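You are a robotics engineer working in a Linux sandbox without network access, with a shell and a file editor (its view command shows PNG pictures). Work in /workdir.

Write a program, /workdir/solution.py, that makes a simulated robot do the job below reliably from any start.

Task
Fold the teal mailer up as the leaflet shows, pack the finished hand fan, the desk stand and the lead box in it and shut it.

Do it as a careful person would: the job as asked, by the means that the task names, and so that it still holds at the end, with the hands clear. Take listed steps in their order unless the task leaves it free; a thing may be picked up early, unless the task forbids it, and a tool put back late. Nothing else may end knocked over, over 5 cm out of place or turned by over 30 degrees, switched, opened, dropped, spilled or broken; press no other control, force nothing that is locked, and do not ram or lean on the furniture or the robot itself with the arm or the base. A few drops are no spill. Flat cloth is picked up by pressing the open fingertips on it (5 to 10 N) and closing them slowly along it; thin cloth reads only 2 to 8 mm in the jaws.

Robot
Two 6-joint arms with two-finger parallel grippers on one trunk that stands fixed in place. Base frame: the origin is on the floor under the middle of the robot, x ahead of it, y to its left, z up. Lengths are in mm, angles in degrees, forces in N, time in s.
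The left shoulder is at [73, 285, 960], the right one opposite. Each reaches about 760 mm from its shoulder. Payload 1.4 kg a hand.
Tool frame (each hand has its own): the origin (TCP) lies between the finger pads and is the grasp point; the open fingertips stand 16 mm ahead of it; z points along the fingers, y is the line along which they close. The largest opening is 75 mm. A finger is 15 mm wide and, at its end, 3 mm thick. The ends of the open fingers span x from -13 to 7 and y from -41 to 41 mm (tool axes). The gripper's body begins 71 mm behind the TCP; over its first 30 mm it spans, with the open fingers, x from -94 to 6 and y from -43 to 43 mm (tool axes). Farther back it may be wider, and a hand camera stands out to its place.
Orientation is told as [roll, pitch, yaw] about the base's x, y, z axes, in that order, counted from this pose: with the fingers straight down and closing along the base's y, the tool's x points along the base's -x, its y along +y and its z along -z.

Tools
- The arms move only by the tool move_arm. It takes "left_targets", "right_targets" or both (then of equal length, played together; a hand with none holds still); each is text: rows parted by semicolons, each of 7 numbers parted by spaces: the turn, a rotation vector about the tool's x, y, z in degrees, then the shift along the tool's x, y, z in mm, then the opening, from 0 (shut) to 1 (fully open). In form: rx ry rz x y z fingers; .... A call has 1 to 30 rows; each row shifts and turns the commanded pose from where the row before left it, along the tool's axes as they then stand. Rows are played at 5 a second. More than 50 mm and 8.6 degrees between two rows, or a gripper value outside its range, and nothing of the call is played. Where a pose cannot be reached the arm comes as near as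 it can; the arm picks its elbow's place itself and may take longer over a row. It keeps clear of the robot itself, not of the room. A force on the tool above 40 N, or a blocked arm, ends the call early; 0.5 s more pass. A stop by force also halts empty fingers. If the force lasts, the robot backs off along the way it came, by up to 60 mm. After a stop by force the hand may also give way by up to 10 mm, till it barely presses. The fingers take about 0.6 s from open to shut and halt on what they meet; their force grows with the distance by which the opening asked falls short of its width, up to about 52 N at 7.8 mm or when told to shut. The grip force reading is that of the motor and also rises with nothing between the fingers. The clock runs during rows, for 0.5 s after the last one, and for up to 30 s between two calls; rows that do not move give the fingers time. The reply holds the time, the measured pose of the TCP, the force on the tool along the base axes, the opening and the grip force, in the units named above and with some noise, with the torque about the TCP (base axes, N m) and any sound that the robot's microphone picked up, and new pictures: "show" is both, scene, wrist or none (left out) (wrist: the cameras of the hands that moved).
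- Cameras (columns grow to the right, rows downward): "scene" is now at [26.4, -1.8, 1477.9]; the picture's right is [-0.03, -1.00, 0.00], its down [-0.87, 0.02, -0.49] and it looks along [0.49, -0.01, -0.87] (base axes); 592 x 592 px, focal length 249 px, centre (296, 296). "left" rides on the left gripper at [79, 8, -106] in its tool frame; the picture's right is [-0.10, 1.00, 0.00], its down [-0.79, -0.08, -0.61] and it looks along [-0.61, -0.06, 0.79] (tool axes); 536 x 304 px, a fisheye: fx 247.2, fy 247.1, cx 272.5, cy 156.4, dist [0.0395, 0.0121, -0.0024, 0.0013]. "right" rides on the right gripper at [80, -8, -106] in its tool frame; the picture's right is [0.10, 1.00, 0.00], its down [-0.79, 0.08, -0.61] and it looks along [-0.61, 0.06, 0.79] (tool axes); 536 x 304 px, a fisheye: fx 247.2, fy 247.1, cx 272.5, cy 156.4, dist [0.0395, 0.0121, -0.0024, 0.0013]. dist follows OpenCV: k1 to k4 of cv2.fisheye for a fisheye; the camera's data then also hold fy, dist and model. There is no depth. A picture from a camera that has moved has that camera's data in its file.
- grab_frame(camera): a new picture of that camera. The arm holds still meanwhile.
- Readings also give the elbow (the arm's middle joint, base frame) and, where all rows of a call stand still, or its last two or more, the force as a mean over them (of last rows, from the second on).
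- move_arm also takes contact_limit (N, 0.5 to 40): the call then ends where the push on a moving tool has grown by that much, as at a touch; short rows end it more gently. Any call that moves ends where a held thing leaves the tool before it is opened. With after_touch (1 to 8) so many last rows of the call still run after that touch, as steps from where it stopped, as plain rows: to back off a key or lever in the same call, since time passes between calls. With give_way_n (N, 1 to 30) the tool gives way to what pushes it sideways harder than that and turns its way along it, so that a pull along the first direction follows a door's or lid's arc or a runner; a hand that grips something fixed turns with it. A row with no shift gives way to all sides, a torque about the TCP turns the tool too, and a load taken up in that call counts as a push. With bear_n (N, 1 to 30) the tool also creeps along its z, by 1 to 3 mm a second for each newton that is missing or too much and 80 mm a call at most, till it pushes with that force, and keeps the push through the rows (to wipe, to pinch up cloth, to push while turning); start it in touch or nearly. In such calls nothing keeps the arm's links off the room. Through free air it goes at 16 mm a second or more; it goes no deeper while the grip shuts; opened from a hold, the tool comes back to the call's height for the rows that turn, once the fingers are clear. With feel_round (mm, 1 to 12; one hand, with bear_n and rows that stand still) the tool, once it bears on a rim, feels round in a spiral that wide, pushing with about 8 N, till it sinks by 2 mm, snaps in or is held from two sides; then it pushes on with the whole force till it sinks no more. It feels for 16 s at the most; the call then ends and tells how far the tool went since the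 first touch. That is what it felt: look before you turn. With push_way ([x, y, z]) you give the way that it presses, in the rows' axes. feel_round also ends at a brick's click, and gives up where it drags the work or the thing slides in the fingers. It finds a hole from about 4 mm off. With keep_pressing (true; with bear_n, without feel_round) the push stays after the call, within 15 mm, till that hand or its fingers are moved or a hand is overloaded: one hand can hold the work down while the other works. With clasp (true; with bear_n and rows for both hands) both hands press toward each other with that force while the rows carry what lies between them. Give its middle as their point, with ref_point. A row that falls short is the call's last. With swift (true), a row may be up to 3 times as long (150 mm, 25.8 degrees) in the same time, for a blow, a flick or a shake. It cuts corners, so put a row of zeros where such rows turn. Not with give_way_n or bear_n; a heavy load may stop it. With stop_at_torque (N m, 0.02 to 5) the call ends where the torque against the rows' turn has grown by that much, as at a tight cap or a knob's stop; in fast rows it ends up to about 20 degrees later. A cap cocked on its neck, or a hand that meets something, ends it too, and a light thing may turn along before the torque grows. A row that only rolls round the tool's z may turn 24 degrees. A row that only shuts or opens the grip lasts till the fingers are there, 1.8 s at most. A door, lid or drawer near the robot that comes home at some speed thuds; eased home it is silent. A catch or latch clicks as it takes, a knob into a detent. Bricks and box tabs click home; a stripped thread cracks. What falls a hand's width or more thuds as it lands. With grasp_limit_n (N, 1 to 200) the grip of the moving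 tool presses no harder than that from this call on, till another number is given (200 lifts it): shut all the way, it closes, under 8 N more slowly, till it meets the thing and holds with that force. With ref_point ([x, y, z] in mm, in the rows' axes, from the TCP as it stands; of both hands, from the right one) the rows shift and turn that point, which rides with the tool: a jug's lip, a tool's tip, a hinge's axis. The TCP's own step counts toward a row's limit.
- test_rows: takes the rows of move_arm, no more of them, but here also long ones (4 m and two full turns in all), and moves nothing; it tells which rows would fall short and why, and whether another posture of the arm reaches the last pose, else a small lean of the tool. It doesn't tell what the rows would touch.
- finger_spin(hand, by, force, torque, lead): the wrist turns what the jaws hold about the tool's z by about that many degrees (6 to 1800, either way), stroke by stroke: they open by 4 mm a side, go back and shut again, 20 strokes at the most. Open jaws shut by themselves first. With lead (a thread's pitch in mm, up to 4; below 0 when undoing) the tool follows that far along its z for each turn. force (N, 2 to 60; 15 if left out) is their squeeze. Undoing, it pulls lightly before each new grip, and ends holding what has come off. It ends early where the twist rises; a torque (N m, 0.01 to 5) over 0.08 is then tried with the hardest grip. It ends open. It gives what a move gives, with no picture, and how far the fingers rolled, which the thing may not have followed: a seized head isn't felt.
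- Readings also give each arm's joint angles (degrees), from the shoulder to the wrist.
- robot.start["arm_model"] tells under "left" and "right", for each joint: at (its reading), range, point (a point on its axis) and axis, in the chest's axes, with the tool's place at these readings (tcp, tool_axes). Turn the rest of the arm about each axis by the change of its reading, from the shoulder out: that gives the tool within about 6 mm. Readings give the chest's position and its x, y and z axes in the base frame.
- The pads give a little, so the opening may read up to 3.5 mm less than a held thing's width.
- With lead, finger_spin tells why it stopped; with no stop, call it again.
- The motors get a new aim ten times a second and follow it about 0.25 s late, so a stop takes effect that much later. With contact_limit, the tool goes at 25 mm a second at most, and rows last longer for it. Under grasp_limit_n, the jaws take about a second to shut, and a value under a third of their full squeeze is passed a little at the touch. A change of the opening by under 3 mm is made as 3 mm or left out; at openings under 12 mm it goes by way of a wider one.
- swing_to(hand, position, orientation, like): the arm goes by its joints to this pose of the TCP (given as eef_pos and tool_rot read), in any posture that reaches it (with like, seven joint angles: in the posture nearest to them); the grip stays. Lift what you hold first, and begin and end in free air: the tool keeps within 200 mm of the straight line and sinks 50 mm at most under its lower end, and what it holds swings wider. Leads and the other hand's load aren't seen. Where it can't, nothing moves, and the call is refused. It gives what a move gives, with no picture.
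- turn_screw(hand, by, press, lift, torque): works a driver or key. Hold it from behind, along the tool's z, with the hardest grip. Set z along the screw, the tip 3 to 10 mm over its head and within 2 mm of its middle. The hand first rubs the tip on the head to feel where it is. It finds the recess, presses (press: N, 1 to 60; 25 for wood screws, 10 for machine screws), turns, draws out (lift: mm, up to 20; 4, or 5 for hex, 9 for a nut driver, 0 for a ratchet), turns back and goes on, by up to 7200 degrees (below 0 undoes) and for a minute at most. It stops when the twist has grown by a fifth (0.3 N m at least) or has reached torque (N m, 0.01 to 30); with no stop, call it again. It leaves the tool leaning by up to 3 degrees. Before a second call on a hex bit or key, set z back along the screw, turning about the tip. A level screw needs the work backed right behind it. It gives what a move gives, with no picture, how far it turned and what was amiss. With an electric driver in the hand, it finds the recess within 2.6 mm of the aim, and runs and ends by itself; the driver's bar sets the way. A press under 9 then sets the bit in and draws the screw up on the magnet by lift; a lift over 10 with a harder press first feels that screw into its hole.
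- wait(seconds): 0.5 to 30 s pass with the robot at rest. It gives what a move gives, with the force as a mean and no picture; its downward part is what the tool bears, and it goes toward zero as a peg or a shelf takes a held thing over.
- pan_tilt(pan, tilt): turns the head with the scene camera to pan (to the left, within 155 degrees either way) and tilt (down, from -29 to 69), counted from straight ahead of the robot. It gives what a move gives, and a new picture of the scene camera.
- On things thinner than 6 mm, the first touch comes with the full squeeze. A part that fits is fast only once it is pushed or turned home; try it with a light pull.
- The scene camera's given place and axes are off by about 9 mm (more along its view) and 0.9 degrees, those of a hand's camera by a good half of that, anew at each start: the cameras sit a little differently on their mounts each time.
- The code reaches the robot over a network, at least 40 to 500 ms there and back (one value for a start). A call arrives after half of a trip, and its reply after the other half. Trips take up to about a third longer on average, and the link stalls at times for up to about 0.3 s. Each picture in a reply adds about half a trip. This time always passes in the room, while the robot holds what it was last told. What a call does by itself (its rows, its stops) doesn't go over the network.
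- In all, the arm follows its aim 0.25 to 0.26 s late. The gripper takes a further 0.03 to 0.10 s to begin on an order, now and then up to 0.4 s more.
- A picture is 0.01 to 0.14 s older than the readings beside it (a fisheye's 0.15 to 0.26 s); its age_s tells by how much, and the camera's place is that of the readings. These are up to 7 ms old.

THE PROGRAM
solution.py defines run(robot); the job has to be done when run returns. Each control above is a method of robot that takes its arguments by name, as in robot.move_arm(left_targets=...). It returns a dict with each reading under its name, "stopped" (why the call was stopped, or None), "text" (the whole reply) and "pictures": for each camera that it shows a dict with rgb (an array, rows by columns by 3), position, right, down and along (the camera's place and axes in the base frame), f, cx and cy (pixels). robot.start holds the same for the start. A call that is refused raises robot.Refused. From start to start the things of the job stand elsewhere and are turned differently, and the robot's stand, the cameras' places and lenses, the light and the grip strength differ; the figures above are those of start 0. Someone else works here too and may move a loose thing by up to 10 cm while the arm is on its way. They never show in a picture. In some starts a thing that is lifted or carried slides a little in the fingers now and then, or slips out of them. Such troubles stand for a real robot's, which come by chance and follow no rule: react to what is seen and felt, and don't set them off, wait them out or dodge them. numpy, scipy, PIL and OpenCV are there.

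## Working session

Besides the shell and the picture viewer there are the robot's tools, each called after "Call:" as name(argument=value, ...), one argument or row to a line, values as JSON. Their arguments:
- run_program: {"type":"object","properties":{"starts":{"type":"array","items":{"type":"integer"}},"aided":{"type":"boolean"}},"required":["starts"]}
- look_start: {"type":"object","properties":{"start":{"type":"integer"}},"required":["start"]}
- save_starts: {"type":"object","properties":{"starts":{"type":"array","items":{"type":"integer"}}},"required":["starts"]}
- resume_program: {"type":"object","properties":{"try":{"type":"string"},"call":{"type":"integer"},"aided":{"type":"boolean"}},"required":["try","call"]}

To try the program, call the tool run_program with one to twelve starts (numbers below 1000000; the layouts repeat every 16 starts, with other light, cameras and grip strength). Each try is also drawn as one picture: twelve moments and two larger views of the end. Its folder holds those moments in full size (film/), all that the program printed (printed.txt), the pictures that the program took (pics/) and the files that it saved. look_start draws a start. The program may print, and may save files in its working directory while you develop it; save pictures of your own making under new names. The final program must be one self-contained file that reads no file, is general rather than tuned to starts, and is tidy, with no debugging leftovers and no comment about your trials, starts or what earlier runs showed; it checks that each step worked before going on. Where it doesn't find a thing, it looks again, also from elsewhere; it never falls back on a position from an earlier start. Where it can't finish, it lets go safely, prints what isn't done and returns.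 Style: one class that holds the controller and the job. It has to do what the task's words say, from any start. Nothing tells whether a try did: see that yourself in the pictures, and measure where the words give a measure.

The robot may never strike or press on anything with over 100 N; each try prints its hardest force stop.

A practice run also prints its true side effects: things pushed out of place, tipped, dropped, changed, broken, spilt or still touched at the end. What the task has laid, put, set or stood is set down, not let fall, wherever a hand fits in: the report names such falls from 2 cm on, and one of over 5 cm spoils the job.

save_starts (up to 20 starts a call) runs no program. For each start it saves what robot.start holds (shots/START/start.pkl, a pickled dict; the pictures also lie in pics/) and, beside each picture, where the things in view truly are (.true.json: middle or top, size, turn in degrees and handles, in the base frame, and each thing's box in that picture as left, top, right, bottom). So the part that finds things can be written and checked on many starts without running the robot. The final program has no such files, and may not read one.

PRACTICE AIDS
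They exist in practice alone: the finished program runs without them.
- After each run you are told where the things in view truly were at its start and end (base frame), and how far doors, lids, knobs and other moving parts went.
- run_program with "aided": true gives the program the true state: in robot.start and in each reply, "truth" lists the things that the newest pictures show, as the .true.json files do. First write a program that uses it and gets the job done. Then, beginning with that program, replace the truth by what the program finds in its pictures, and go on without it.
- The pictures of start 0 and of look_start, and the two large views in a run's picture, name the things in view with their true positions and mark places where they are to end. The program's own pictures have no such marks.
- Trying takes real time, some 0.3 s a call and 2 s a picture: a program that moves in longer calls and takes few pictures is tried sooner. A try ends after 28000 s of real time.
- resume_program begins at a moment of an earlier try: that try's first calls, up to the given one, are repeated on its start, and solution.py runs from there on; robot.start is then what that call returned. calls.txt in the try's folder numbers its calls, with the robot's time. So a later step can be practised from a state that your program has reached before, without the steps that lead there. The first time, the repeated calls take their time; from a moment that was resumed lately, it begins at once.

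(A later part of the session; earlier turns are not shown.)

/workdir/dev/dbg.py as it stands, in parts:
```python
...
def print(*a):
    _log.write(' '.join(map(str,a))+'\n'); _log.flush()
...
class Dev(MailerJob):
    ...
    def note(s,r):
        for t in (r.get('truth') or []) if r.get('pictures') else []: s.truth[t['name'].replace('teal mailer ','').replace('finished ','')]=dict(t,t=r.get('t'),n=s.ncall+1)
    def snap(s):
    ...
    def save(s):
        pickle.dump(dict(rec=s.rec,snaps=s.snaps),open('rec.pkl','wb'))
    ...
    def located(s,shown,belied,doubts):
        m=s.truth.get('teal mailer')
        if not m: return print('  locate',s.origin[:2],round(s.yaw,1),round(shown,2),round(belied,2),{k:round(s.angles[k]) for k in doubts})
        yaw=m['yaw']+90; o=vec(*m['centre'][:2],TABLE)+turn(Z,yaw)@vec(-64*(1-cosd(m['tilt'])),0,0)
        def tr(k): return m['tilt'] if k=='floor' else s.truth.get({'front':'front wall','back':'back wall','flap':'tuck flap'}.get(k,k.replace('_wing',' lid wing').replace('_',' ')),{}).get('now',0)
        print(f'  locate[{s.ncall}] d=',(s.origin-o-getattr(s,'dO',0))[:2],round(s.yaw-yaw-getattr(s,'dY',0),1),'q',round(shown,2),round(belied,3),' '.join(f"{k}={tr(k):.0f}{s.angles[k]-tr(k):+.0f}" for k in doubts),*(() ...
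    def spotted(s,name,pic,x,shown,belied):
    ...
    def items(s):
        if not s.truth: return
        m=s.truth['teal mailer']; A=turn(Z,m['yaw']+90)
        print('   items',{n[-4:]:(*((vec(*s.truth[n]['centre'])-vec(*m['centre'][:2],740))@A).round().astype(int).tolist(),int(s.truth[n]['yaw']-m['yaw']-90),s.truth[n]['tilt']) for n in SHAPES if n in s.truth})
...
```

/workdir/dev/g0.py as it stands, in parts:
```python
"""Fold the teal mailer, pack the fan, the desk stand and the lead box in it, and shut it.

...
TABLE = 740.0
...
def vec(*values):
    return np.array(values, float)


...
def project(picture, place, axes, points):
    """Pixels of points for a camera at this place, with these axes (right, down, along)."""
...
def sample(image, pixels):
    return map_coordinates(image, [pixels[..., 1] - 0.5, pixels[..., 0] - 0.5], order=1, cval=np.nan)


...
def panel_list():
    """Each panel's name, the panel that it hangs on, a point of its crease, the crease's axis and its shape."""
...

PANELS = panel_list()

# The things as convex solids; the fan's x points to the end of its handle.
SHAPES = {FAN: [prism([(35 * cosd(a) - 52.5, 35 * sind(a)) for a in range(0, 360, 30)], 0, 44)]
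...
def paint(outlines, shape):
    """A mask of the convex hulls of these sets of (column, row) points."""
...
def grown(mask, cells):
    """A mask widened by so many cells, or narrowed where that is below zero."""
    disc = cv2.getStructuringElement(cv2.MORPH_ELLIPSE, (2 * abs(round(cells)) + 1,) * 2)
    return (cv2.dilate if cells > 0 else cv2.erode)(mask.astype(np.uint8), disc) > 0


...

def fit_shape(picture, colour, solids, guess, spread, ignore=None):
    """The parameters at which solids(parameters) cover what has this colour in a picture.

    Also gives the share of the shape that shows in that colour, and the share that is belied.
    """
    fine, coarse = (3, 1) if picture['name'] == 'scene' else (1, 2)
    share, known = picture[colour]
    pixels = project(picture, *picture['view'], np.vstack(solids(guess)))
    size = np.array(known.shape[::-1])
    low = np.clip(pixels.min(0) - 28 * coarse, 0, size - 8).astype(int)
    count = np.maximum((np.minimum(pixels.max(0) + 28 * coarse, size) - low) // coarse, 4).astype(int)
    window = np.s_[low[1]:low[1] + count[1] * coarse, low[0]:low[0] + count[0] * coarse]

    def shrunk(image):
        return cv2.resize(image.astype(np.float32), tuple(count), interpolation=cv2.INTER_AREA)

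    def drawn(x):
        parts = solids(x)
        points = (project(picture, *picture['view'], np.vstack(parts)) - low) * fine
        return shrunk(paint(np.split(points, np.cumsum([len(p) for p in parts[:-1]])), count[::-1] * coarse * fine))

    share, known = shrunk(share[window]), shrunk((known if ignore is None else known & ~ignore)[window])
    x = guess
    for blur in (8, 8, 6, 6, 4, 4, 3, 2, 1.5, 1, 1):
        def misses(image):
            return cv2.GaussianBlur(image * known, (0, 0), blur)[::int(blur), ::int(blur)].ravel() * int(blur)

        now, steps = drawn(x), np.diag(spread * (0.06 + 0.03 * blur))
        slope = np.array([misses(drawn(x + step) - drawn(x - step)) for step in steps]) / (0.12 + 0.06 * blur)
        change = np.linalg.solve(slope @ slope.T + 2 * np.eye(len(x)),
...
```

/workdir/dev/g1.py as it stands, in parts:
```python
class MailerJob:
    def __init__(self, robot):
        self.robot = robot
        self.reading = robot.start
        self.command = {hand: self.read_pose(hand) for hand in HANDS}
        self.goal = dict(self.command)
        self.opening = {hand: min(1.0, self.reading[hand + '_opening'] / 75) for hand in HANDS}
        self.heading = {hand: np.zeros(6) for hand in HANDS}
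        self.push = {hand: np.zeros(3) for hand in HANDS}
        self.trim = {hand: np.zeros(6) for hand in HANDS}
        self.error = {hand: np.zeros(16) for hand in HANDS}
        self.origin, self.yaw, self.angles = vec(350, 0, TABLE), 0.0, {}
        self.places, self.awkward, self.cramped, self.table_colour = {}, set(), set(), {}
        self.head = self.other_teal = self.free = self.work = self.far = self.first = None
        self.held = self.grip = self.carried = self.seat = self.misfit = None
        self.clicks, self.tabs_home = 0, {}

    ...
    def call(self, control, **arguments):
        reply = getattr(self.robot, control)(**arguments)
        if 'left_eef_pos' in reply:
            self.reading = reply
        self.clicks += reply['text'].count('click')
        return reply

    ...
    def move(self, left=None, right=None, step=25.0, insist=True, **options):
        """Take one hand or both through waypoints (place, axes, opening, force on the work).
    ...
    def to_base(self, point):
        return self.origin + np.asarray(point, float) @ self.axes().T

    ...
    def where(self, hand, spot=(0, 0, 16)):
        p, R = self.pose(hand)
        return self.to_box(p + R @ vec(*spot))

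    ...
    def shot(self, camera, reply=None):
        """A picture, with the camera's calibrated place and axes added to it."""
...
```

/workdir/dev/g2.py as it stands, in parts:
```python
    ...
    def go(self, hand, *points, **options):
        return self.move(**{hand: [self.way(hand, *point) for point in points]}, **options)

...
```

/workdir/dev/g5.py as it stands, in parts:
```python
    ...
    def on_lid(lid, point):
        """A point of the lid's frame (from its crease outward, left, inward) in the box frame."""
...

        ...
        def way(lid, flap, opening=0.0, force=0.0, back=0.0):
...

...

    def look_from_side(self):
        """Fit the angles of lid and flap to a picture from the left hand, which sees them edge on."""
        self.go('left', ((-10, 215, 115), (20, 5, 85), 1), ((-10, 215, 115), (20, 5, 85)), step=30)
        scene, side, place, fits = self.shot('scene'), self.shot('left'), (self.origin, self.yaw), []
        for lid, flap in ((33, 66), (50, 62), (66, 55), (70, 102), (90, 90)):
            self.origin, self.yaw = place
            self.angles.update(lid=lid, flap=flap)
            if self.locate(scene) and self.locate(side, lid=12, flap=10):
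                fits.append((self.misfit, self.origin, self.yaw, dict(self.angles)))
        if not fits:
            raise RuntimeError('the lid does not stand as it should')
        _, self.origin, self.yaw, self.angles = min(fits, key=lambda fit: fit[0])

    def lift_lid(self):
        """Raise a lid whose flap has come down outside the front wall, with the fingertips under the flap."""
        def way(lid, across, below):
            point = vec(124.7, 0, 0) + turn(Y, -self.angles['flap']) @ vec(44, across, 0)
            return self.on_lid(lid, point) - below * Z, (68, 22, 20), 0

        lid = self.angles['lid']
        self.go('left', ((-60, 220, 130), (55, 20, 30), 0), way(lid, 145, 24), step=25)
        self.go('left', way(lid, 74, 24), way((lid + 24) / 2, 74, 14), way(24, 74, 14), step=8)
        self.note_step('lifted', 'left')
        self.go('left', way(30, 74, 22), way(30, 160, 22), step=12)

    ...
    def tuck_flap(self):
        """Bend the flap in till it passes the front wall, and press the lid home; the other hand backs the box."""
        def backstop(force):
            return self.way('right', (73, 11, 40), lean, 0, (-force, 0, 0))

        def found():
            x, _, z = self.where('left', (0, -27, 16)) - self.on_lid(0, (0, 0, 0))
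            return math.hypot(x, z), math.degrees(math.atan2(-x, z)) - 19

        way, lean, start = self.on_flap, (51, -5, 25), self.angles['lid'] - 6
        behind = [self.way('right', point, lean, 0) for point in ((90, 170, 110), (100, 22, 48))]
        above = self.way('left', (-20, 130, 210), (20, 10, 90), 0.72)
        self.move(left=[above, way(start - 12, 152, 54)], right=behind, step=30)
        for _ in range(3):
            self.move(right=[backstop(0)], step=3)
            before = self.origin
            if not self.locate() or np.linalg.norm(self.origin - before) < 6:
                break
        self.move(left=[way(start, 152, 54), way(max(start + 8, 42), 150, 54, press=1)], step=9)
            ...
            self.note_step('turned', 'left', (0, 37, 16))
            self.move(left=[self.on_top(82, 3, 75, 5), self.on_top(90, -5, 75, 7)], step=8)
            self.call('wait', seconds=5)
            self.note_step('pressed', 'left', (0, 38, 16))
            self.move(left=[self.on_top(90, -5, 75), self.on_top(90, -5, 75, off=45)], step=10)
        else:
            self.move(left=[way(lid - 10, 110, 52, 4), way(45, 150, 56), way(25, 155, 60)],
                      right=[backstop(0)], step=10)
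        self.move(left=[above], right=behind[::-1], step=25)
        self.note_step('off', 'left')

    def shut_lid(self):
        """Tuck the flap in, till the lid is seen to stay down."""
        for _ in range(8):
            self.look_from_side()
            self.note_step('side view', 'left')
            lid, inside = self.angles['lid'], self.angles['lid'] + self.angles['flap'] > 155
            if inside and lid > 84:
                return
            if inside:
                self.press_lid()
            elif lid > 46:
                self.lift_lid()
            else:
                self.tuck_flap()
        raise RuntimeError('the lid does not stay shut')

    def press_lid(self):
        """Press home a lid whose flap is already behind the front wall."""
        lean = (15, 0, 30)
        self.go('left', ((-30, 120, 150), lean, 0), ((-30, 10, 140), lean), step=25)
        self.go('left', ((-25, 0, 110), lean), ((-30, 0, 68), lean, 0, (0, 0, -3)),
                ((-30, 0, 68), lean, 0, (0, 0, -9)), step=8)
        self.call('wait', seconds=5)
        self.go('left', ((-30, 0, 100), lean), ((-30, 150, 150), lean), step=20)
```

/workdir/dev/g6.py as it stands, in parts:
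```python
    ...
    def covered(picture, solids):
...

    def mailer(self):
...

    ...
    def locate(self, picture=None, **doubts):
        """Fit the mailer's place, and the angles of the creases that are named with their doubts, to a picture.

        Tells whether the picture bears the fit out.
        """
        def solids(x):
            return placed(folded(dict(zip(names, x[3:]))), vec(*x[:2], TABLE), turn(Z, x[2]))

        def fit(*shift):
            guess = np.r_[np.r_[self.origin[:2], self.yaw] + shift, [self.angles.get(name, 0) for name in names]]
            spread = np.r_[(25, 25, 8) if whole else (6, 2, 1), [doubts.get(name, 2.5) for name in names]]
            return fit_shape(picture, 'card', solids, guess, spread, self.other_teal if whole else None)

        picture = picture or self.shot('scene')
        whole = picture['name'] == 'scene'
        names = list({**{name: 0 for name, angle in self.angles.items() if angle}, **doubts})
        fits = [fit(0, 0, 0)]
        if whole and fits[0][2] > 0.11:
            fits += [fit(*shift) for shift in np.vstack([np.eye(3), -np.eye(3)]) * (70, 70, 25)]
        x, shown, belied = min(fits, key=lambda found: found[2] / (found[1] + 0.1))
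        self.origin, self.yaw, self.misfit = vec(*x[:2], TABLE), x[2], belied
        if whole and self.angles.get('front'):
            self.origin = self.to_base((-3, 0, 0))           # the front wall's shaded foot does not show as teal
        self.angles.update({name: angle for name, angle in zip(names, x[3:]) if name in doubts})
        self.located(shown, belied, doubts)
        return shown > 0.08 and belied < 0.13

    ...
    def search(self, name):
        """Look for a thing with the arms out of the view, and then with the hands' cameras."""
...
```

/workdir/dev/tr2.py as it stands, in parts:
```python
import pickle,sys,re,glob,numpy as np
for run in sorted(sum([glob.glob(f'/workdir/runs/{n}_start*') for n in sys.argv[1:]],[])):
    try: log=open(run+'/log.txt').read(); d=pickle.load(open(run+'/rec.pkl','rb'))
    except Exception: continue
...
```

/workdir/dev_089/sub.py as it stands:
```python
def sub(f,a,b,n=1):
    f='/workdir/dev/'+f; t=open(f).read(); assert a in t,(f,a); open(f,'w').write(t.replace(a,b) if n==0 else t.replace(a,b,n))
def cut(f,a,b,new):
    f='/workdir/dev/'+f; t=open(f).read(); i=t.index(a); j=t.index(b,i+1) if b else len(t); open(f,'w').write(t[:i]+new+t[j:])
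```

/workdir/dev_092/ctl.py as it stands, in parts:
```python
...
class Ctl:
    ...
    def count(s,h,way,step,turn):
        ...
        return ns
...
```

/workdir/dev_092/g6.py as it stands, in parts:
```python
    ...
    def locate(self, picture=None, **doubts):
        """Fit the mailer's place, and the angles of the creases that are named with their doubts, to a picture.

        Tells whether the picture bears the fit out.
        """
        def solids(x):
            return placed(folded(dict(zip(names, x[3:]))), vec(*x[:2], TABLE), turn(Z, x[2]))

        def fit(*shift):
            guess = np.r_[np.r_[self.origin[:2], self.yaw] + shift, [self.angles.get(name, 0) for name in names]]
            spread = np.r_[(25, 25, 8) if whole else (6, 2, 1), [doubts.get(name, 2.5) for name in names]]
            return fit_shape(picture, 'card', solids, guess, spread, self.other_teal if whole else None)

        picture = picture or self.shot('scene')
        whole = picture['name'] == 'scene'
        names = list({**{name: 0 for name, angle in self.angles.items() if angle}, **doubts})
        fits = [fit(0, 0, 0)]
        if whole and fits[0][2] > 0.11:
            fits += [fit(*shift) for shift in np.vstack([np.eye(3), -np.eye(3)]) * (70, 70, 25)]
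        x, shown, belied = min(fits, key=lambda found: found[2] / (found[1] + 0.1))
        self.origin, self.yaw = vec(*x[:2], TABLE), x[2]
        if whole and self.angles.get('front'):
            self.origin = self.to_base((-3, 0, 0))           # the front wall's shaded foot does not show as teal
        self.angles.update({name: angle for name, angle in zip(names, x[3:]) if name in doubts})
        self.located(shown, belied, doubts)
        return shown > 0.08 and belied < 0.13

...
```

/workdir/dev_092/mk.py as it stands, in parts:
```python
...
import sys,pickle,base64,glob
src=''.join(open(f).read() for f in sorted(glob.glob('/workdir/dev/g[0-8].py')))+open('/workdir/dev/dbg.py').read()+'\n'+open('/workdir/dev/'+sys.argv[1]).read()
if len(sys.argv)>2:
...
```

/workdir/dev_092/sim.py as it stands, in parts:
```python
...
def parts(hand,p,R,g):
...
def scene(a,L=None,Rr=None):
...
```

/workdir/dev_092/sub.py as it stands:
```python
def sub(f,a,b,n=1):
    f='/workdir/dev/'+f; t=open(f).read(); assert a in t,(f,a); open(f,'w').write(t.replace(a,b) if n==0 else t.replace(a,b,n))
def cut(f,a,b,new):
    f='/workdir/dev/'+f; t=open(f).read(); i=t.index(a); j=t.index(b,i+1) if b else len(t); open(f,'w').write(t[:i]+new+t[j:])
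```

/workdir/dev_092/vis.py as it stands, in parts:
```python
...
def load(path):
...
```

```bash
cd /workdir; ls runs/098_start39/pics | grep png | tr '\n' ' '; python3 -c "
from PIL import Image
import glob
L=sorted(glob.glob('runs/098_start39/pics/*left.png')); S=sorted(glob.glob('runs/098_start39/pics/*scene.png'))
o=Image.new('RGB',(1072,608+360))
for i,f in enumerate(L[:4]): o.paste(Image.open(f),(536*(i%2),304*(i//2)))
for i,f in enumerate([S[0],S[3],S[-1]]): o.paste(Image.open(f).crop((190,210,410,430)).resize((357,357),Image.LANCZOS),(357*i,608))
o.save('view/a.png')"; grep -n "def classify" -A33 dev/g6.py
```

```text
445_left.png 452_scene.png 454_left.png 457_scene.png 459_scene.png 484_scene.png 486_left.png 492_scene.png 494_left.png 497_scene.png 527_scene.png 529_left.png 4:    def classify(self, picture):
5-        """Tell bare table, teal card and lilac apart by their colours against the table's.
6-
7-        For the last two, each pixel gets its share of that colour, and whether that share tells anything.
8-        """
9-        rgb = cv2.GaussianBlur(picture['rgb'].astype(np.float32), (0, 0), 0.7)
10-        r, g, b = np.moveaxis(rgb / self.table_colour[picture['name']], -1, 0)
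11-        red, blue = (r - g) / (r + g + 0.1), (b - g) / (b + g + 0.1)
12-        table = ((np.abs(red) < 0.04) | (rgb[..., 0] > 245) & (red < 0)) & (np.abs(blue) < 0.045) & (g > 0.3)
13-        card = (red < -0.22) & (blue < 0.145)
14-        lilac = (red + blue > 0.15) & (red > -0.06) & (red < 0.09) & (g > 0.2)
15-        picture['table'] = table
16-        picture['card'] = np.clip(-red / 0.3 - 0.1, 0, 1), table | card | grown(table, 2) & grown(card, 2)
17-        rest = table | card
18-        share = np.clip(np.where(grown(card, 2), 1 + red / 0.3, blue / 0.15 - 0.15), 0, 1)
19-        picture['lilac'] = np.where(rest, 0, np.where(lilac, 1, share)), rest | lilac | grown(rest, 2) & grown(lilac, 2)
20-
21-    @staticmethod
22-    def ground_map(picture, mask, height=0.0):
23-        pixels = project(picture, *picture['view'], GROUND + height * Z)
24-        return np.nan_to_num(sample(mask.astype(np.float32), pixels)) > 0.5
25-
26-    @staticmethod
27-    def covered(picture, solids):
28-        return paint([project(picture, *picture['view'], solid) for solid in solids], picture['table'].shape) > 0
29-
30-    def mailer(self):
31-        return placed(folded(self.angles), self.origin, self.axes())
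32-
33-    def thing(self, name):
34-        return placed(SHAPES[name], *self.places[name])
35-
36-    def locate(self, picture=None, **doubts):
37-        """Fit the mailer's place, and the angles of the creases that are named with their doubts, to a picture.
```

View /workdir/view/a.png

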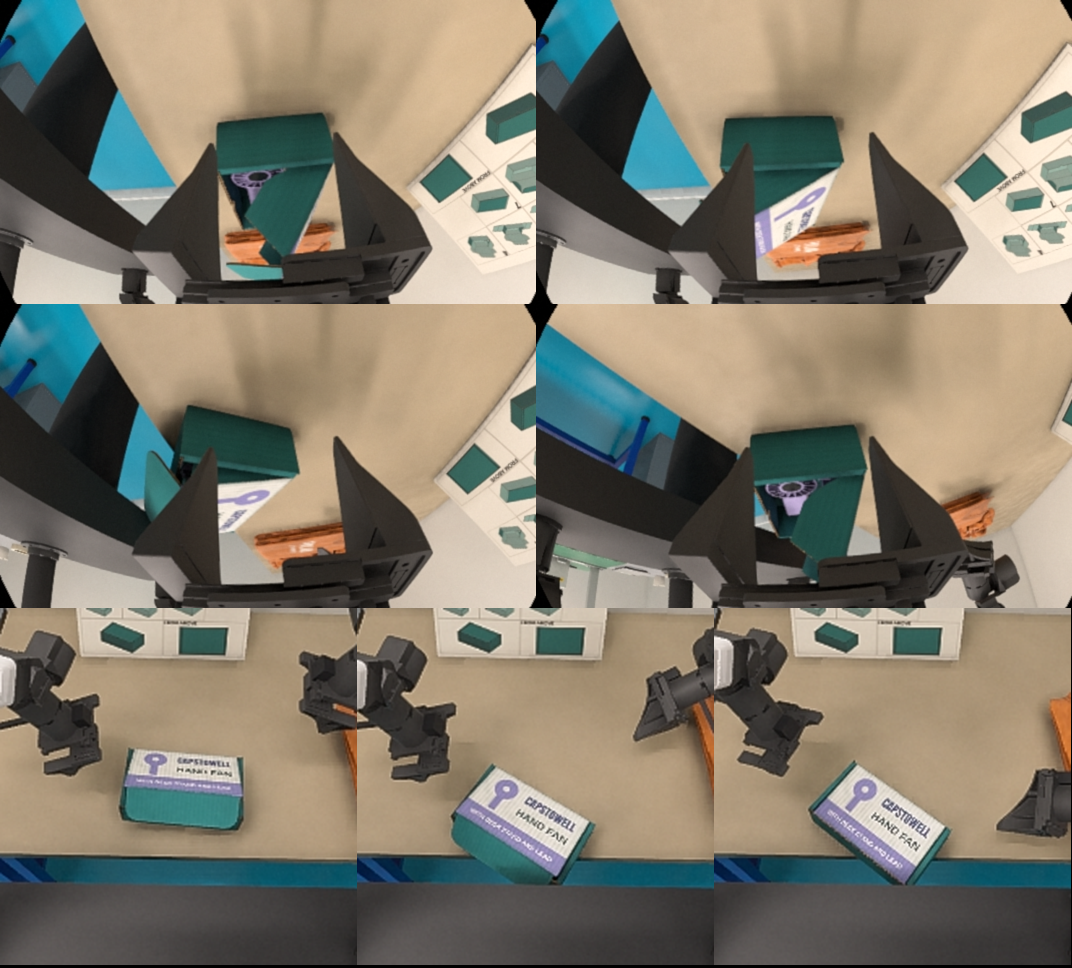

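```bash
cd /workdir; cat > dev/off.py <<'EOF'
import glob,pickle,json,re
exec(''.join(open(f).read() for f in sorted(glob.glob('/workdir/dev/g[0-8].py'))))
from PIL import Image
np.set_printoptions(precision=1,suppress=True,linewidth=200)
class Off(MailerJob):
    def __init__(s,run,staterun=None,call=None):
        s.run='/workdir/runs/'+run; d=pickle.load(open(s.run+'/rec.pkl','rb')); s.R={x['n']:x for x in d['rec']}
        s.sn=pickle.load(open('/workdir/runs/'+staterun+'/rec.pkl','rb'))['snaps'] if staterun else d['snaps']
        s.files={c:sorted(glob.glob(s.run+f'/pics/*_{c}.png')) for c in ('scene','left','right')}
        if call: s.state(call)
    def state(s,call): s.__dict__.update({k:v for k,v in pickle.loads(s.sn[call]).items() if k not in('truth',)})
    def pic(s,n):
        x=s.R[n]; cam=next(iter(x['pics'])); ns=[k for k in s.R if cam in s.R[k]['pics']]
        f=s.files[cam][len(s.files[cam])-len(ns)+ns.index(n)]
        s.reading=next(s.R[k]['r'] for k in range(n,0,-1) if 'left_eef_pos' in s.R[k]['r']); s.command=x['cmd']; s.push=x['push']; s.heading=x['heading']
        s.T={t['name'].replace('teal mailer ',''):t for t in x['r']['truth']}
        s.call=lambda *a,**k:None
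        return s.shot(cam,dict(pictures={cam:dict(x['pics'][cam],rgb=np.array(Image.open(f).convert('RGB')))}))
    def located(s,*a): s.q=a[:2]
    def note_step(s,*a,**k): pass
    debug=spotted=seated=note_step
def overlay(s,p,solids):
    im=p['rgb'].copy(); sh,kn=p['card']; m=np.where(kn[...,None],np.repeat((sh*255)[...,None],3,2),[128,0,0]).astype(np.uint8)
    c,_=cv2.findContours(s.covered(p,solids).astype(np.uint8),cv2.RETR_LIST,cv2.CHAIN_APPROX_NONE)
    for i in (im,m): cv2.drawContours(i,c,-1,(255,255,0),1)
    return np.hstack([im,m])
EOF
cat > /tmp/c.py <<'EOF'
exec(open('/workdir/dev/off.py').read())
ims=[]
for run,n in (('098_start39',400),('098_start39',432),('093_start39',418)):
    s=Off(run,'093_start39',391); p=s.pic(n); m=s.T['teal mailer']; s.origin=vec(*m['centre'][:2],TABLE)+s.dO; s.yaw=m['yaw']+90+s.dY
    s.angles.update(lid=s.T['lid']['now'],flap=s.T['tuck flap']['now']); ims.append(overlay(s,p,s.mailer()))
print(s.angles)
Image.fromarray(np.vstack(ims)).save('/workdir/view/a.png')
EOF
python3 /tmp/c.py
```

```text
{'back': 89, 'lid': 64.5, 'right_wing': np.float64(88.57724106952352), 'floor': 0, 'front': 90, 'right_back_ear': 90, 'right_front_ear': 90, 'right_outer': 90, 'right_top': 90, 'right_inner': 90, 'left_back_ear': 90, 'left_front_ear': 90, 'left_outer': 90, 'left_top': 90, 'left_inner': 90, 'flap': 54.0, 'left_wing': np.float64(86.0)}
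```

View /workdir/view/a.png

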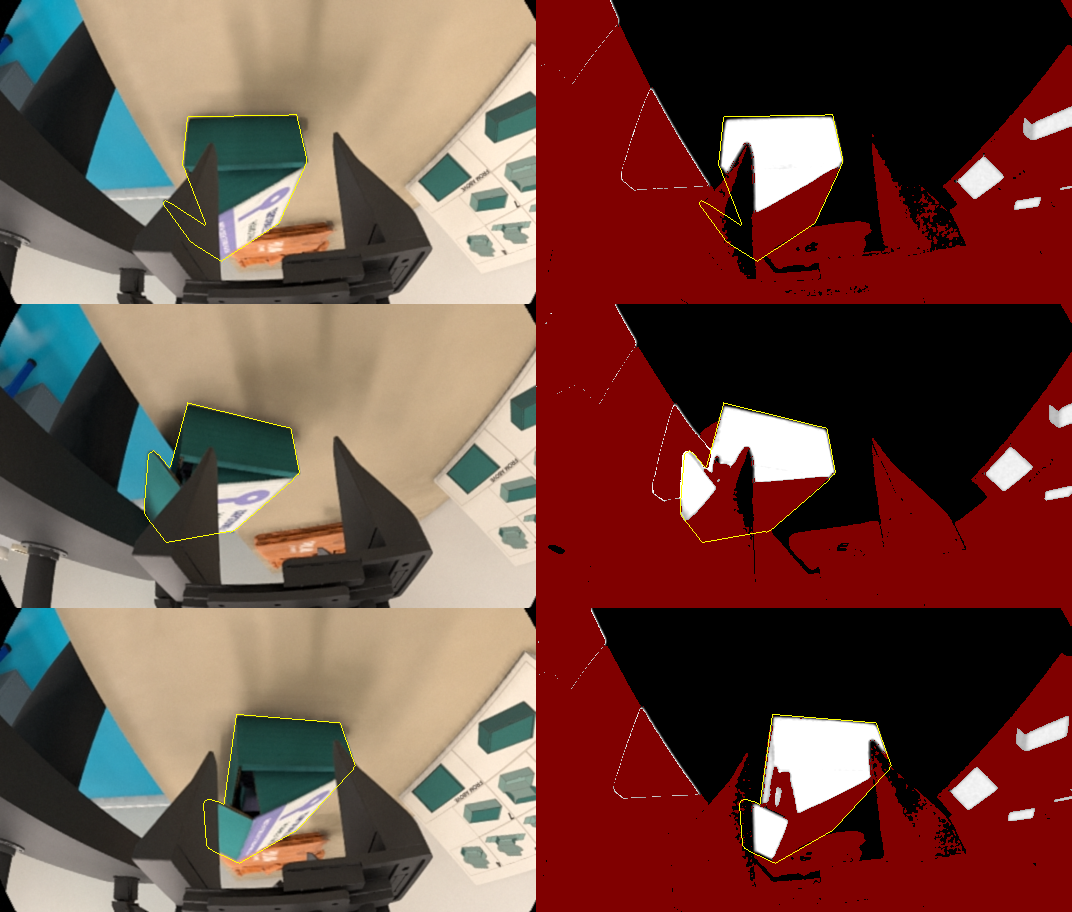

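```bash
cd /workdir; python3 - <<'EOF'
exec(open('/workdir/dev/sub.py').read())
sub('g0.py','''def fit_shape(picture, colour, solids, guess, spread, ignore=None):
    """The parameters at which solids(parameters) cover what has this colour in a picture.

    Also gives the share of the shape that shows in that colour, and the share that is belied.
''','''def fit_shape(picture, colour, solids, guess, spread, ignore=None, printed=None):
    """The parameters at which solids(parameters) cover what has this colour in a picture.

    The first face of the solid with the number 'printed' is of another colour.  Also gives the
    share of the shape that shows in the colour, and the share that is belied.
''')
sub('g0.py','''        return shrunk(paint(np.split(points, np.cumsum([len(p) for p in parts[:-1]])), count[::-1] * coarse * fine))
''','''        outlines, shape = np.split(points, np.cumsum([len(p) for p in parts[:-1]])), count[::-1] * coarse * fine
        mask = paint(outlines, shape)
        if printed and (picture['view'][0] - parts[printed][0]) @ (parts[printed][0] - parts[printed][4]) > 0:
            mask &= ~paint([outlines[printed][:4]], shape)
        return shrunk(mask)
''')
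sub('g0.py',"PANELS = panel_list()\n","PANELS = panel_list()\nLID = [panel[0] for panel in PANELS].index('lid')\n")
sub('g6.py',"return fit_shape(picture, 'card', solids, guess, spread, self.other_teal if whole else None)","return fit_shape(picture, 'card', solids, guess, spread, self.other_teal if whole else None, LID)")
sub('g6.py',"        picture['table'] = table\n","        picture['table'], picture['pale'] = table, (red > -0.15) & (g > 0.55)\n")
EOF
cat > /tmp/c.py <<'EOF'
exec(open('/workdir/dev/off.py').read())
import time
def look(self,picture):
    share,known=picture['card']; picture['card']=share,known|picture['pale']|grown(picture['pale'],2)&grown(share>0.7,2)
    place,fits=(self.origin,self.yaw),[]
    for lid, flap in ((33, 66), (62, 60), (90, 90)):
        self.origin, self.yaw = place
        self.angles.update(lid=lid, flap=flap)
        ok=self.locate(picture,lid=10,flap=6)
        fits.append((self.misfit/(self.q[0]+.1),ok,self.q,self.origin,self.yaw,dict(self.angles)))
    return fits
ims=[]
jobs=[('098_start39',n,'093_start39',391) for n in (398,430,438,472)]
for run in sys.argv[1:] if 'sys' in dir() else ['093_start39','093_start44','093_start43','093_start29','089_start31','086_start18','086_start21']:
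    log=open(f'/workdir/runs/{run}/log.txt').read()
    ns=[int(n) for n in re.findall(r'\[(\d+)\] side view',log)]
    jobs+=[(run,n-2,run,ns[0]) for n in ns[:3]]
for run,n,sr,sc in jobs:
    s=Off(run,sr,sc); p=s.pic(n); m=s.T['teal mailer']; o=vec(*m['centre'][:2],TABLE)+s.dO; y=m['yaw']+90+s.dY
    s.origin=o+(8,-6,0); s.yaw=y+3; t=time.time(); F=look(s,p); b=min(F,key=lambda f:f[0])
    print(run,n,'true',s.T['lid']['now'],s.T.get('tuck flap',{}).get('now'),'| d',(b[3]-o)[:2],round(b[4]-y,1),b[1],np.round(b[2],2)*100,'lid',round(b[5]['lid']),round(b[5]['flap']),'|',[(round(f[5]['lid']),round(f[0]*100)) for f in F],round(time.time()-t,1))
    s.origin,s.yaw,s.angles=b[3:]; im=overlay(s,p,s.mailer()); u,v=project(p,*p['view'],o).astype(int); ims.append(np.hstack([im[v-60:v+50,u-60:u+60],im[v-60:v+50,u+532:u+652]]))
ims=ims[:12]; Image.fromarray(np.vstack([np.hstack(ims[i:i+3]) for i in range(0,12,3)])).resize((1440,880),Image.NEAREST).save('/workdir/view/a.png')
EOF
python3 /tmp/c.py
```

```text
098_start39 398 true 60.9 64.7 | d [-2.1 -1.5] -0.2 True [91. 10.] lid 64 60 | [(59, 10), (64, 10), (65, 11)] 1.6
098_start39 430 true 76.7 61.7 | d [-11.4   0.7] 1.8 True [39. 10.] lid 69 72 | [(69, 20), (75, 20), (70, 21)] 5.3
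098_start39 438 true 23.0 53.8 | d [ 67.4 -22.5] 1.1 False [80. 21.] lid 53 55 | [(50, 24), (53, 23), (63, 25)] 12.5
098_start39 472 true 91.0 88.7 | d [-110.8  -51.2] 12.4 False [0. 3.] lid 43 66 | [(43, 29), (70, 60), (87, 69)] 12.6
093_start39 389 true 32.9 66.4 | d [ 0. -2.] -0.4 True [67.  9.] lid 36 66 | [(36, 11), (40, 12), (43, 12)] 4.9
093_start39 416 true 64.5 54.0 | d [-2.1 -1.6] -0.2 True [90. 10.] lid 61 66 | [(61, 10), (68, 10), (69, 10)] 1.6
093_start39 448 true 65.2 53.9 | d [-1.1  0. ] 0.2 True [90. 12.] lid 67 60 | [(65, 12), (67, 12), (71, 12)] 8.1
093_start44 406 true 31.5 64.7 | d [0.4 0.9] -0.2 False [67. 14.] lid 34 66 | [(34, 18), (38, 18), (41, 19)] 5.7
093_start44 432 true 63.8 59.5 | d [-2.5  1.1] -0.7 True [91. 10.] lid 62 66 | [(62, 10), (66, 10), (70, 11)] 0.8
093_start44 464 true 65.2 57.1 | d [-3.1  1. ] -0.2 True [90. 11.] lid 65 60 | [(64, 11), (65, 11), (69, 11)] 4.1
093_start43 380 true 31.5 64.7 | d [ 0.7 -0.1] -0.1 False [66. 13.] lid 35 66 | [(35, 17), (39, 17), (41, 18)] 5.7
093_start43 406 true 90.9 88.7 | d [-0.4  1. ] -0.9 False [76. 28.] lid 94 90 | [(89, 34), (96, 34), (94, 33)] 5.7
093_start29 396 true 30.8 65.9 | d [ 2.  -2.1] 0.6 False [66. 14.] lid 38 60 | [(35, 18), (38, 18), (41, 18)] 7.7
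093_start29 420 true 90.9 88.7 | d [ 0.7 -1.7] 0.1 False [75. 29.] lid 94 90 | [(90, 34), (96, 35), (94, 34)] 6.3
089_start31 403 true 28.9 65.3 | d [59.  -1.4] 0.2 False [69. 13.] lid 58 90 | [(33, 20), (37, 20), (58, 17)] 5.8
089_start31 432 true 90.9 88.7 | d [0.6 0.9] 0.4 False [73. 30.] lid 91 90 | [(89, 37), (95, 38), (91, 36)] 6.1
086_start18 427 true 30.3 65.8 | d [70.6 -3.2] -0.2 False [76. 18.] lid 63 90 | [(53, 24), (57, 23), (63, 21)] 6.8
086_start18 454 true 90.9 88.7 | d [-1.2 -1.4] 0.6 False [75. 26.] lid 93 90 | [(88, 32), (95, 32), (93, 31)] 5.8
086_start21 375 true 30.7 66.6 | d [ 1.4 -1. ] -0.3 False [65. 14.] lid 35 66 | [(35, 19), (38, 19), (41, 19)] 6.0
086_start21 404 true 90.9 88.7 | d [ 0.5 -0.8] -0.4 False [65. 33.] lid 93 90 | [(88, 45), (95, 46), (93, 44)] 6.0
```

View /workdir/view/a.png

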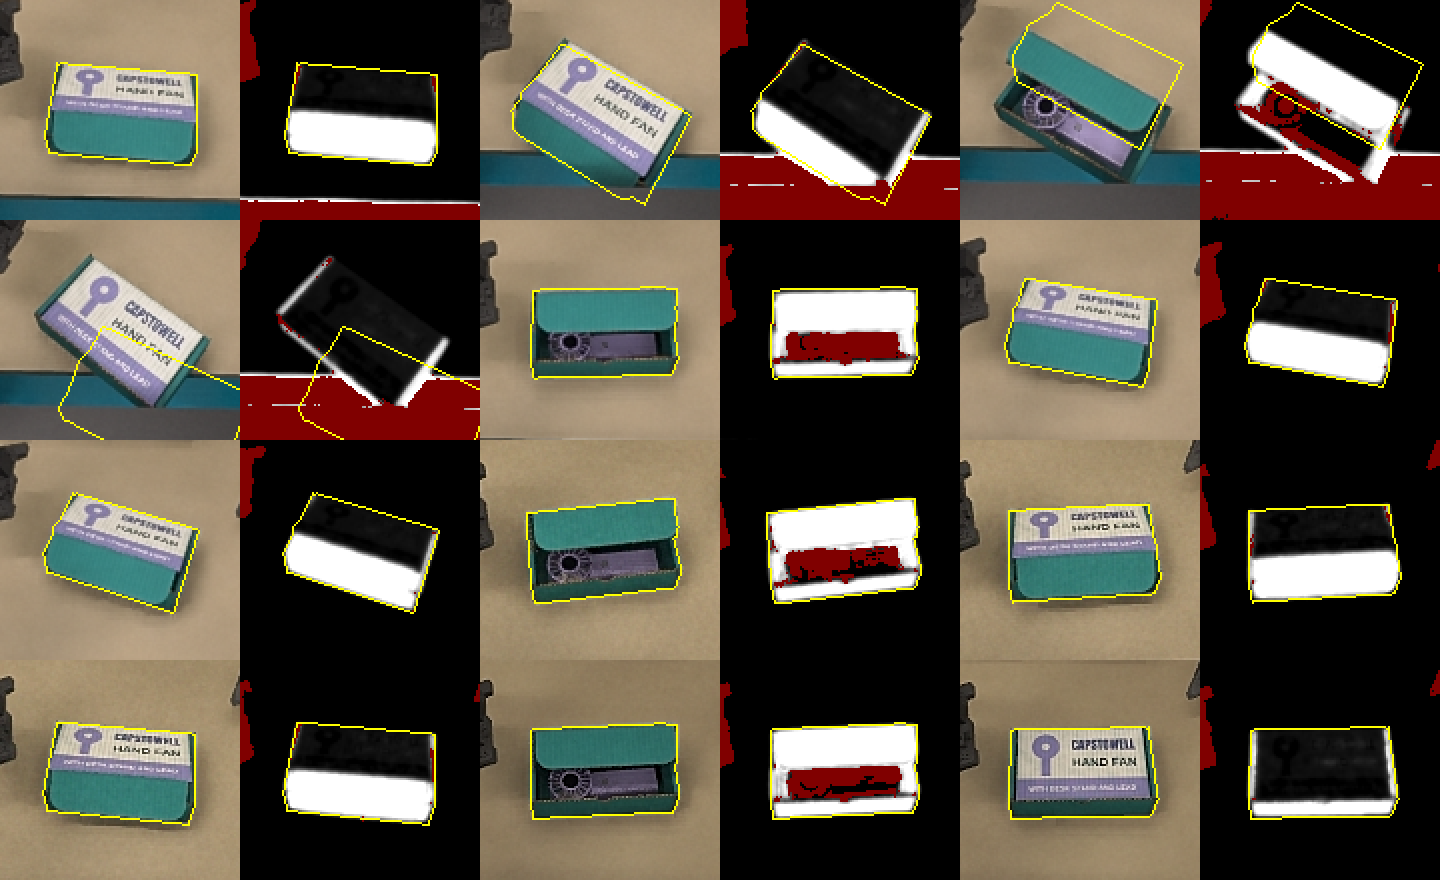

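```bash
cd /workdir; python3 - <<'EOF'
exec(open('/workdir/dev/sub.py').read())
import shutil
for f in ('g0.py','g6.py','g1.py'): shutil.copy('/workdir/dev/'+f,'/tmp/'+f+'.bak')
sub('g0.py','''ignore=None, printed=None):''','ignore=None):')
sub('g0.py','''    The first face of the solid with the number 'printed' is of another colour.  Also gives the
    share of the shape that shows in the colour, and the share that is belied.
''','''    Also gives the share of the shape that shows in that colour, and the share that is belied.
''')
cut('g0.py',"        outlines, shape = np.split(points","    share, known = shrunk(",'''        return shrunk(paint(np.split(points, np.cumsum([len(p) for p in parts[:-1]])), count[::-1] * coarse * fine))

''')
sub('g0.py',"LID = [panel[0] for panel in PANELS].index('lid')\n","")
sub('g6.py',"if whole else None, LID)","if whole else None)")
sub('g6.py',"        picture['table'], picture['pale'] = table, (red > -0.15) & (g > 0.55)\n","        picture['table'] = table\n")
sub('g6.py',"self.origin, self.yaw, self.misfit = vec(*x[:2], TABLE), x[2], belied","self.origin, self.yaw = vec(*x[:2], TABLE), x[2]")
sub('g1.py'," = self.misfit = None"," = None")
cut('g5.py',"    def look_from_side(self):","    def lift_lid(",'''    def look_at_lid(self):
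        """Find the box anew, and the lid's angle from where the teal ends: the lid itself is printed."""
        picture, lids = self.shot('scene'), np.arange(16, 104)
        edges = [[self.on_lid(lid, (126, y, 0)) for y in range(-80, 81, 10)] for lid in lids]
        for _ in range(3):
            found = self.locate(picture)
            teal = np.median(sample(picture['card'][0], project(picture, *picture['view'], self.to_base(edges))), 1)
            lid = lids[np.argmax(np.r_[teal[:-1] > 0.5, True])]
            self.angles.update(lid=lid, flap=62 if lid < 83 else 90)
        if not found:
            raise RuntimeError('the box does not stand as it should')
        return lid

''')
sub('g5.py',"way((lid + 24) / 2, 74, 14), way(24, 74, 14), step=8)","way((lid + 36) / 2, 74, 14), way(36, 74, 14), step=8)")
sub('g5.py',"self.go('left', way(30, 74, 22), way(30, 160, 22), step=12)","self.go('left', way(40, 74, 22), way(40, 160, 22), ((-10, 230, 190), (20, 10, 80)), step=14)")
sub('g5.py',"        self.move(left=[above], right=behind[::-1], step=25)\n","        self.move(left=[above, self.way('left', (-10, 230, 190), (20, 10, 80))], right=behind[::-1], step=25)\n")
cut('g5.py',"    def shut_lid(self):","    def press_lid(",'''    def shut_lid(self):
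        """Tuck the flap in, till the lid is seen to stay down."""
        lifted = False
        for _ in range(8):
            lid = self.look_at_lid()
            self.note_step(f'side view {lid}', 'left')
            if lid >= 83:
                return
            if self.origin[0] < 335:
                break
            if lid < 48:
                self.tuck_flap()
            elif lifted:
                self.press_lid()
            else:
                self.lift_lid()
            lifted = lid >= 48 and not lifted
        raise RuntimeError('the lid does not stay shut')

''')
sub('g5.py',"((-30, 150, 150), lean), step=20)","((-10, 230, 190), (20, 10, 80)), step=20)")
sub('dbg.py',"round(belied,3)","round(belied,2)")
EOF
diff dev/g0.py <(cat dev_092/g0.py) | head -20
cat > /tmp/c.py <<'EOF'
exec(open('/workdir/dev/off.py').read())
import time
jobs=[('098_start39',n,'093_start39',391) for n in (398,430,438,472)]
for run in [r.split('/')[-1] for r in sorted(glob.glob('/workdir/runs/093*')+glob.glob('/workdir/runs/089*'))]:
    log=open(f'/workdir/runs/{run}/log.txt').read()
    ns=[int(n) for n in re.findall(r'\[(\d+)\] side view',log)]
    jobs+=[(run,n-2,run,ns[0]) for n in ns[:2]]
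out=[]
for run,n,sr,sc in jobs:
    s=Off(run,sr,sc); p=s.pic(n); m=s.T['teal mailer']; o=vec(*m['centre'][:2],TABLE)+s.dO; y=m['yaw']+90+s.dY
    s.origin=o+(12,-6,0); s.yaw=y+3; s.shot=lambda c:p
    try: l=s.look_at_lid()
    except RuntimeError: l=None
    out.append(f"{run[-2:]}: {s.T['lid']['now']:.0f}->{l} d{(s.origin-o)[:2]} {s.yaw-y:.1f} q{s.q[0]:.2f} {s.q[1]:.2f}")
for i in range(0,len(out),3): print(' | '.join(out[i:i+3]))
EOF
python3 /tmp/c.py
```

```text
321,322c321
<         change = np.linalg.solve(slope @ slope.T + 2 * np.eye(len(x)),
<                                  slope @ misses(share - now) + 2 * (guess - x) / spread)
---
>         change = np.linalg.solve(slope @ slope.T + 2 * np.eye(len(x)), slope @ misses(share - now) + 2 * (guess - x) / spread)
39: 61->62 d[-2.1 -1.5] -0.3 q0.46 0.03 | 39: 77->75 d[-5.4 -0.5] 0.9 q0.14 0.02 | 39: 23->22 d[-4.9 -0.7] -0.5 q0.48 0.05
39: 91->None d[-1.6 -0.6] -0.3 q0.05 0.03 | 23: 29->30 d[ 0.5 -0.5] -0.5 q0.63 0.04 | 23: 91->97 d[-0.8 -1.7] 0.3 q0.19 0.03
29: 32->33 d[ 0.7 -2.6] -0.3 q0.66 0.05 | 29: 91->96 d[ 0.6 -2.1] 0.4 q0.19 0.04 | 30: 29->31 d[3.1 0.3] -0.2 q0.62 0.05
30: 91->99 d[2.2 1.2] 0.1 q0.14 0.04 | 31: 29->30 d[1.7 0.3] 0.1 q0.62 0.05 | 31: 91->98 d[1.2 1.2] 0.5 q0.17 0.04
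32: 32->33 d[-1.5 -0.4] 0.5 q0.66 0.05 | 32: 91->95 d[-1.6  0. ] 0.7 q0.19 0.04 | 33: 31->32 d[-0.3 -0.5] -0.5 q0.65 0.05
33: 91->95 d[-0.7  0.1] 0.1 q0.20 0.03 | 34: 31->32 d[ 1.4 -2.2] -0.1 q0.63 0.05 | 34: 91->98 d[ 0.7 -1.5] -0.3 q0.17 0.04
35: 31->32 d[ 1.1 -1.7] -0.2 q0.64 0.04 | 35: 91->96 d[ 0.5 -1.2] -0.4 q0.19 0.04 | 37: 28->29 d[0.7 0.7] -0.3 q0.62 0.04
37: 91->97 d[-0.6  0.6] 0.1 q0.18 0.04 | 38: 32->33 d[0.5 0.2] 0.4 q0.64 0.05 | 38: 91->97 d[0.4 1.2] 0.0 q0.17 0.04
40: 29->31 d[ 1.7 -1.1] -1.0 q0.63 0.05 | 40: 91->96 d[ 1.  -0.2] -0.4 q0.19 0.03 | 29: 31->32 d[ 1.8 -2.2] 0.3 q0.65 0.05
29: 91->97 d[ 0.8 -1.7] 0.0 q0.18 0.04 | 36: 31->33 d[ 1.9 -2.4] -0.0 q0.64 0.05 | 36: 91->98 d[ 0.9 -1.2] -0.4 q0.16 0.04
39: 33->34 d[-1.6 -1.6] -0.4 q0.65 0.06 | 39: 64->65 d[-2.  -0.7] -0.1 q0.46 0.03 | 41: 30->32 d[ 0.7 -1.6] -0.2 q0.64 0.05
41: 91->97 d[-1.1 -0.9] -0.1 q0.17 0.04 | 42: 28->30 d[ 1. -2.] -0.6 q0.62 0.04 | 42: 91->97 d[-0.2 -2.1] 0.2 q0.19 0.03
43: 32->33 d[-0.1  0.1] 0.0 q0.65 0.05 | 43: 91->95 d[-0.2  0.6] -0.7 q0.19 0.04 | 44: 32->32 d[-0.2  1.1] -0.3 q0.65 0.05
44: 64->64 d[-2.5  0.1] -0.8 q0.46 0.03 | 45: 32->33 d[ 0.7 -2. ] 0.5 q0.66 0.05 | 45: 91->96 d[ 0.8 -1.5] 0.4 q0.19 0.04
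46: 29->30 d[1.8 1.4] 0.1 q0.63 0.05 | 46: 91->96 d[0.3 1.1] 0.5 q0.18 0.04 | 47: 30->31 d[ 0.5 -0.1] 0.0 q0.65 0.05
47: 91->96 d[-0.   0.9] 0.1 q0.19 0.04 | 48: 29->30 d[-0.4  0.5] 0.7 q0.63 0.04 | 48: 91->96 d[-0.4  0.2] -0.1 q0.19 0.04
```

```bash
cd /workdir; python3 - <<'EOF'
exec(open('/workdir/dev/sub.py').read())
sub('g5.py',"flap=62 if lid < 83 else 90","flap=62 if lid < 90 else 90")
sub('g5.py',"if lid >= 83:","if lid >= 90:")
sub('g5.py',"self.angles['lid'] - 6\n","self.angles['lid'] - 9\n")
import glob,re
for name,key in (('desk stand','tand'),('lead box',' box')):
  out=[]
  for f in sorted(glob.glob('/workdir/runs/08[569]*/log.txt')+glob.glob('/workdir/runs/093*/log.txt')):
    m=re.search(r'spot\[\d+\] '+name+r' scene \[[^\]]*\] d= \[ *(\S+) +\S+ *\] (\S+) q[^\n]*\n   items [^\n]*\''+key+r'\': \((\S+), \S+, 1\d, (\S+),',open(f).read())
    if m: out.append(f'{m[3]}{float(m[1]):+.0f}/{(int(m[4])+180)%180-90}')
  print(name,' '.join(out))
EOF
grep -n "def refit" -A22 dev/g6.py; grep -n "def search" -A40 dev/g6.py
```

```text
desk stand 34+4/-2 40+6/1 39+4/1 36+5/-3 40+4/0 38+4/-2 34+4/-3 35+4/-4 34+4/-1 36+5/-2 38+4/-1 37+4/-3 39+4/-2 40+4/-2 42+4/1 35+4/-2 31+5/-2 39+4/1 38+4/-2 40+3/1 41+5/0 40+6/0 33+6/-5 39+3/2 37+4/-1 41+5/2 39+4/-1 37+2/-1 148+1/-87 39+5/0 42+5/-1 36+5/-2 33+3/-3 35+4/-2 37+4/-1 35+4/-3 41+3/3 39+4/-2 40+6/2 41+5/2 36+4/0 30+4/-1
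lead box 43+5/0 42+6/2 43+5/1 41+5/-1 43+5/1 39+6/4 39+4/-1 41+5/4 44+4/1 44+4/0 44+5/1 41+5/0 39+4/1 44+5/0 33+5/2 41+5/1 41+5/1 38+5/1 42+5/0 44+4/0 43+4/-1 41+6/2 42+5/1 42+5/-1 43+4/3 44+5/0 41+4/3 40+5/1 44+5/0 43+5/1 41+5/1 39+5/2 44+3/0 42+5/1 42+4/0 42+4/0 42+5/1 41+5/1 44+5/0 44+4/0 41+4/0 43+4/0
94:    def refit(self, name, picture, *guesses):
95-        """Fit a thing's place to a picture; tells whether it is there."""
96-        def pose(x):
97-            return vec(*x[:2], TABLE), turn(Z, x[2])
98-
99-        front = self.mailer()[1:2] if self.angles.get('front') else []
100-        ignore = grown(self.covered(picture, self.others(name) + front), 2 if picture['name'] == 'scene' else 8)
101-        fits = [fit_shape(picture, 'lilac', lambda x: placed(SHAPES[name], *pose(x)),
102-                          np.r_[place[:2], to_rotvec(axes)[2]], vec(12, 12, 15), ignore)
103-                for place, axes in guesses or [self.places[name]]]
104-        x, shown, belied = min(fits, key=lambda fit: fit[2] / (fit[1] + 0.1))
105-        self.spotted(name, picture, x, shown, belied)
106-        if shown < 0.3 or belied > 0.45 * shown:
107-            return False
108-        self.places[name] = pose(x)
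109-        return True
110-
111-    def spot(self, name, picture, region):
112-        """Look for a thing anywhere in a region of the table."""
113-        lilac = (picture['lilac'][0] > 0.5) & ~grown(self.covered(picture, self.others(name)), 3)
114-        score, place, yaw = best_match(self.ground_map(picture, lilac, 18) & region, SHAPES[name], range(-180, 180, 10))
115-        return score > 0.3 and self.refit(name, picture, (place, turn(Z, yaw)), (place, turn(Z, yaw + 180)))
116-
117:    def search(self, name):
118-        """Look for a thing with the arms out of the view, and then with the hands' cameras."""
119-        self.rise(*HANDS)
120-        self.park(*HANDS)
121-        region = grown(self.free, 12)
122-        if self.spot(name, self.shot('scene'), region):
123-            return
124-        for hand in (TAKER[name], OTHER[TAKER[name]]):
125-            for x, y in ((330, 400), (330, 200)):
126-                self.move(**{hand: [(vec(x, y * SIDE[hand], 1010), DOWN), ()]}, step=45)
127-                if self.spot(name, self.shot(hand), region):
128-                    return
129-            self.park(hand)
130-        raise RuntimeError(f'the {name} was not found')
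131-
132-    def rise(self, *hands):
133-        """Take hands straight up, out of what stands on the table."""
134-        self.move(**{hand: [(np.maximum(p, (-999, -999, TABLE + 170)), R, None, np.zeros(3))]
135-                     for hand in hands for p, R in [self.goal[hand]]}, step=35)
```

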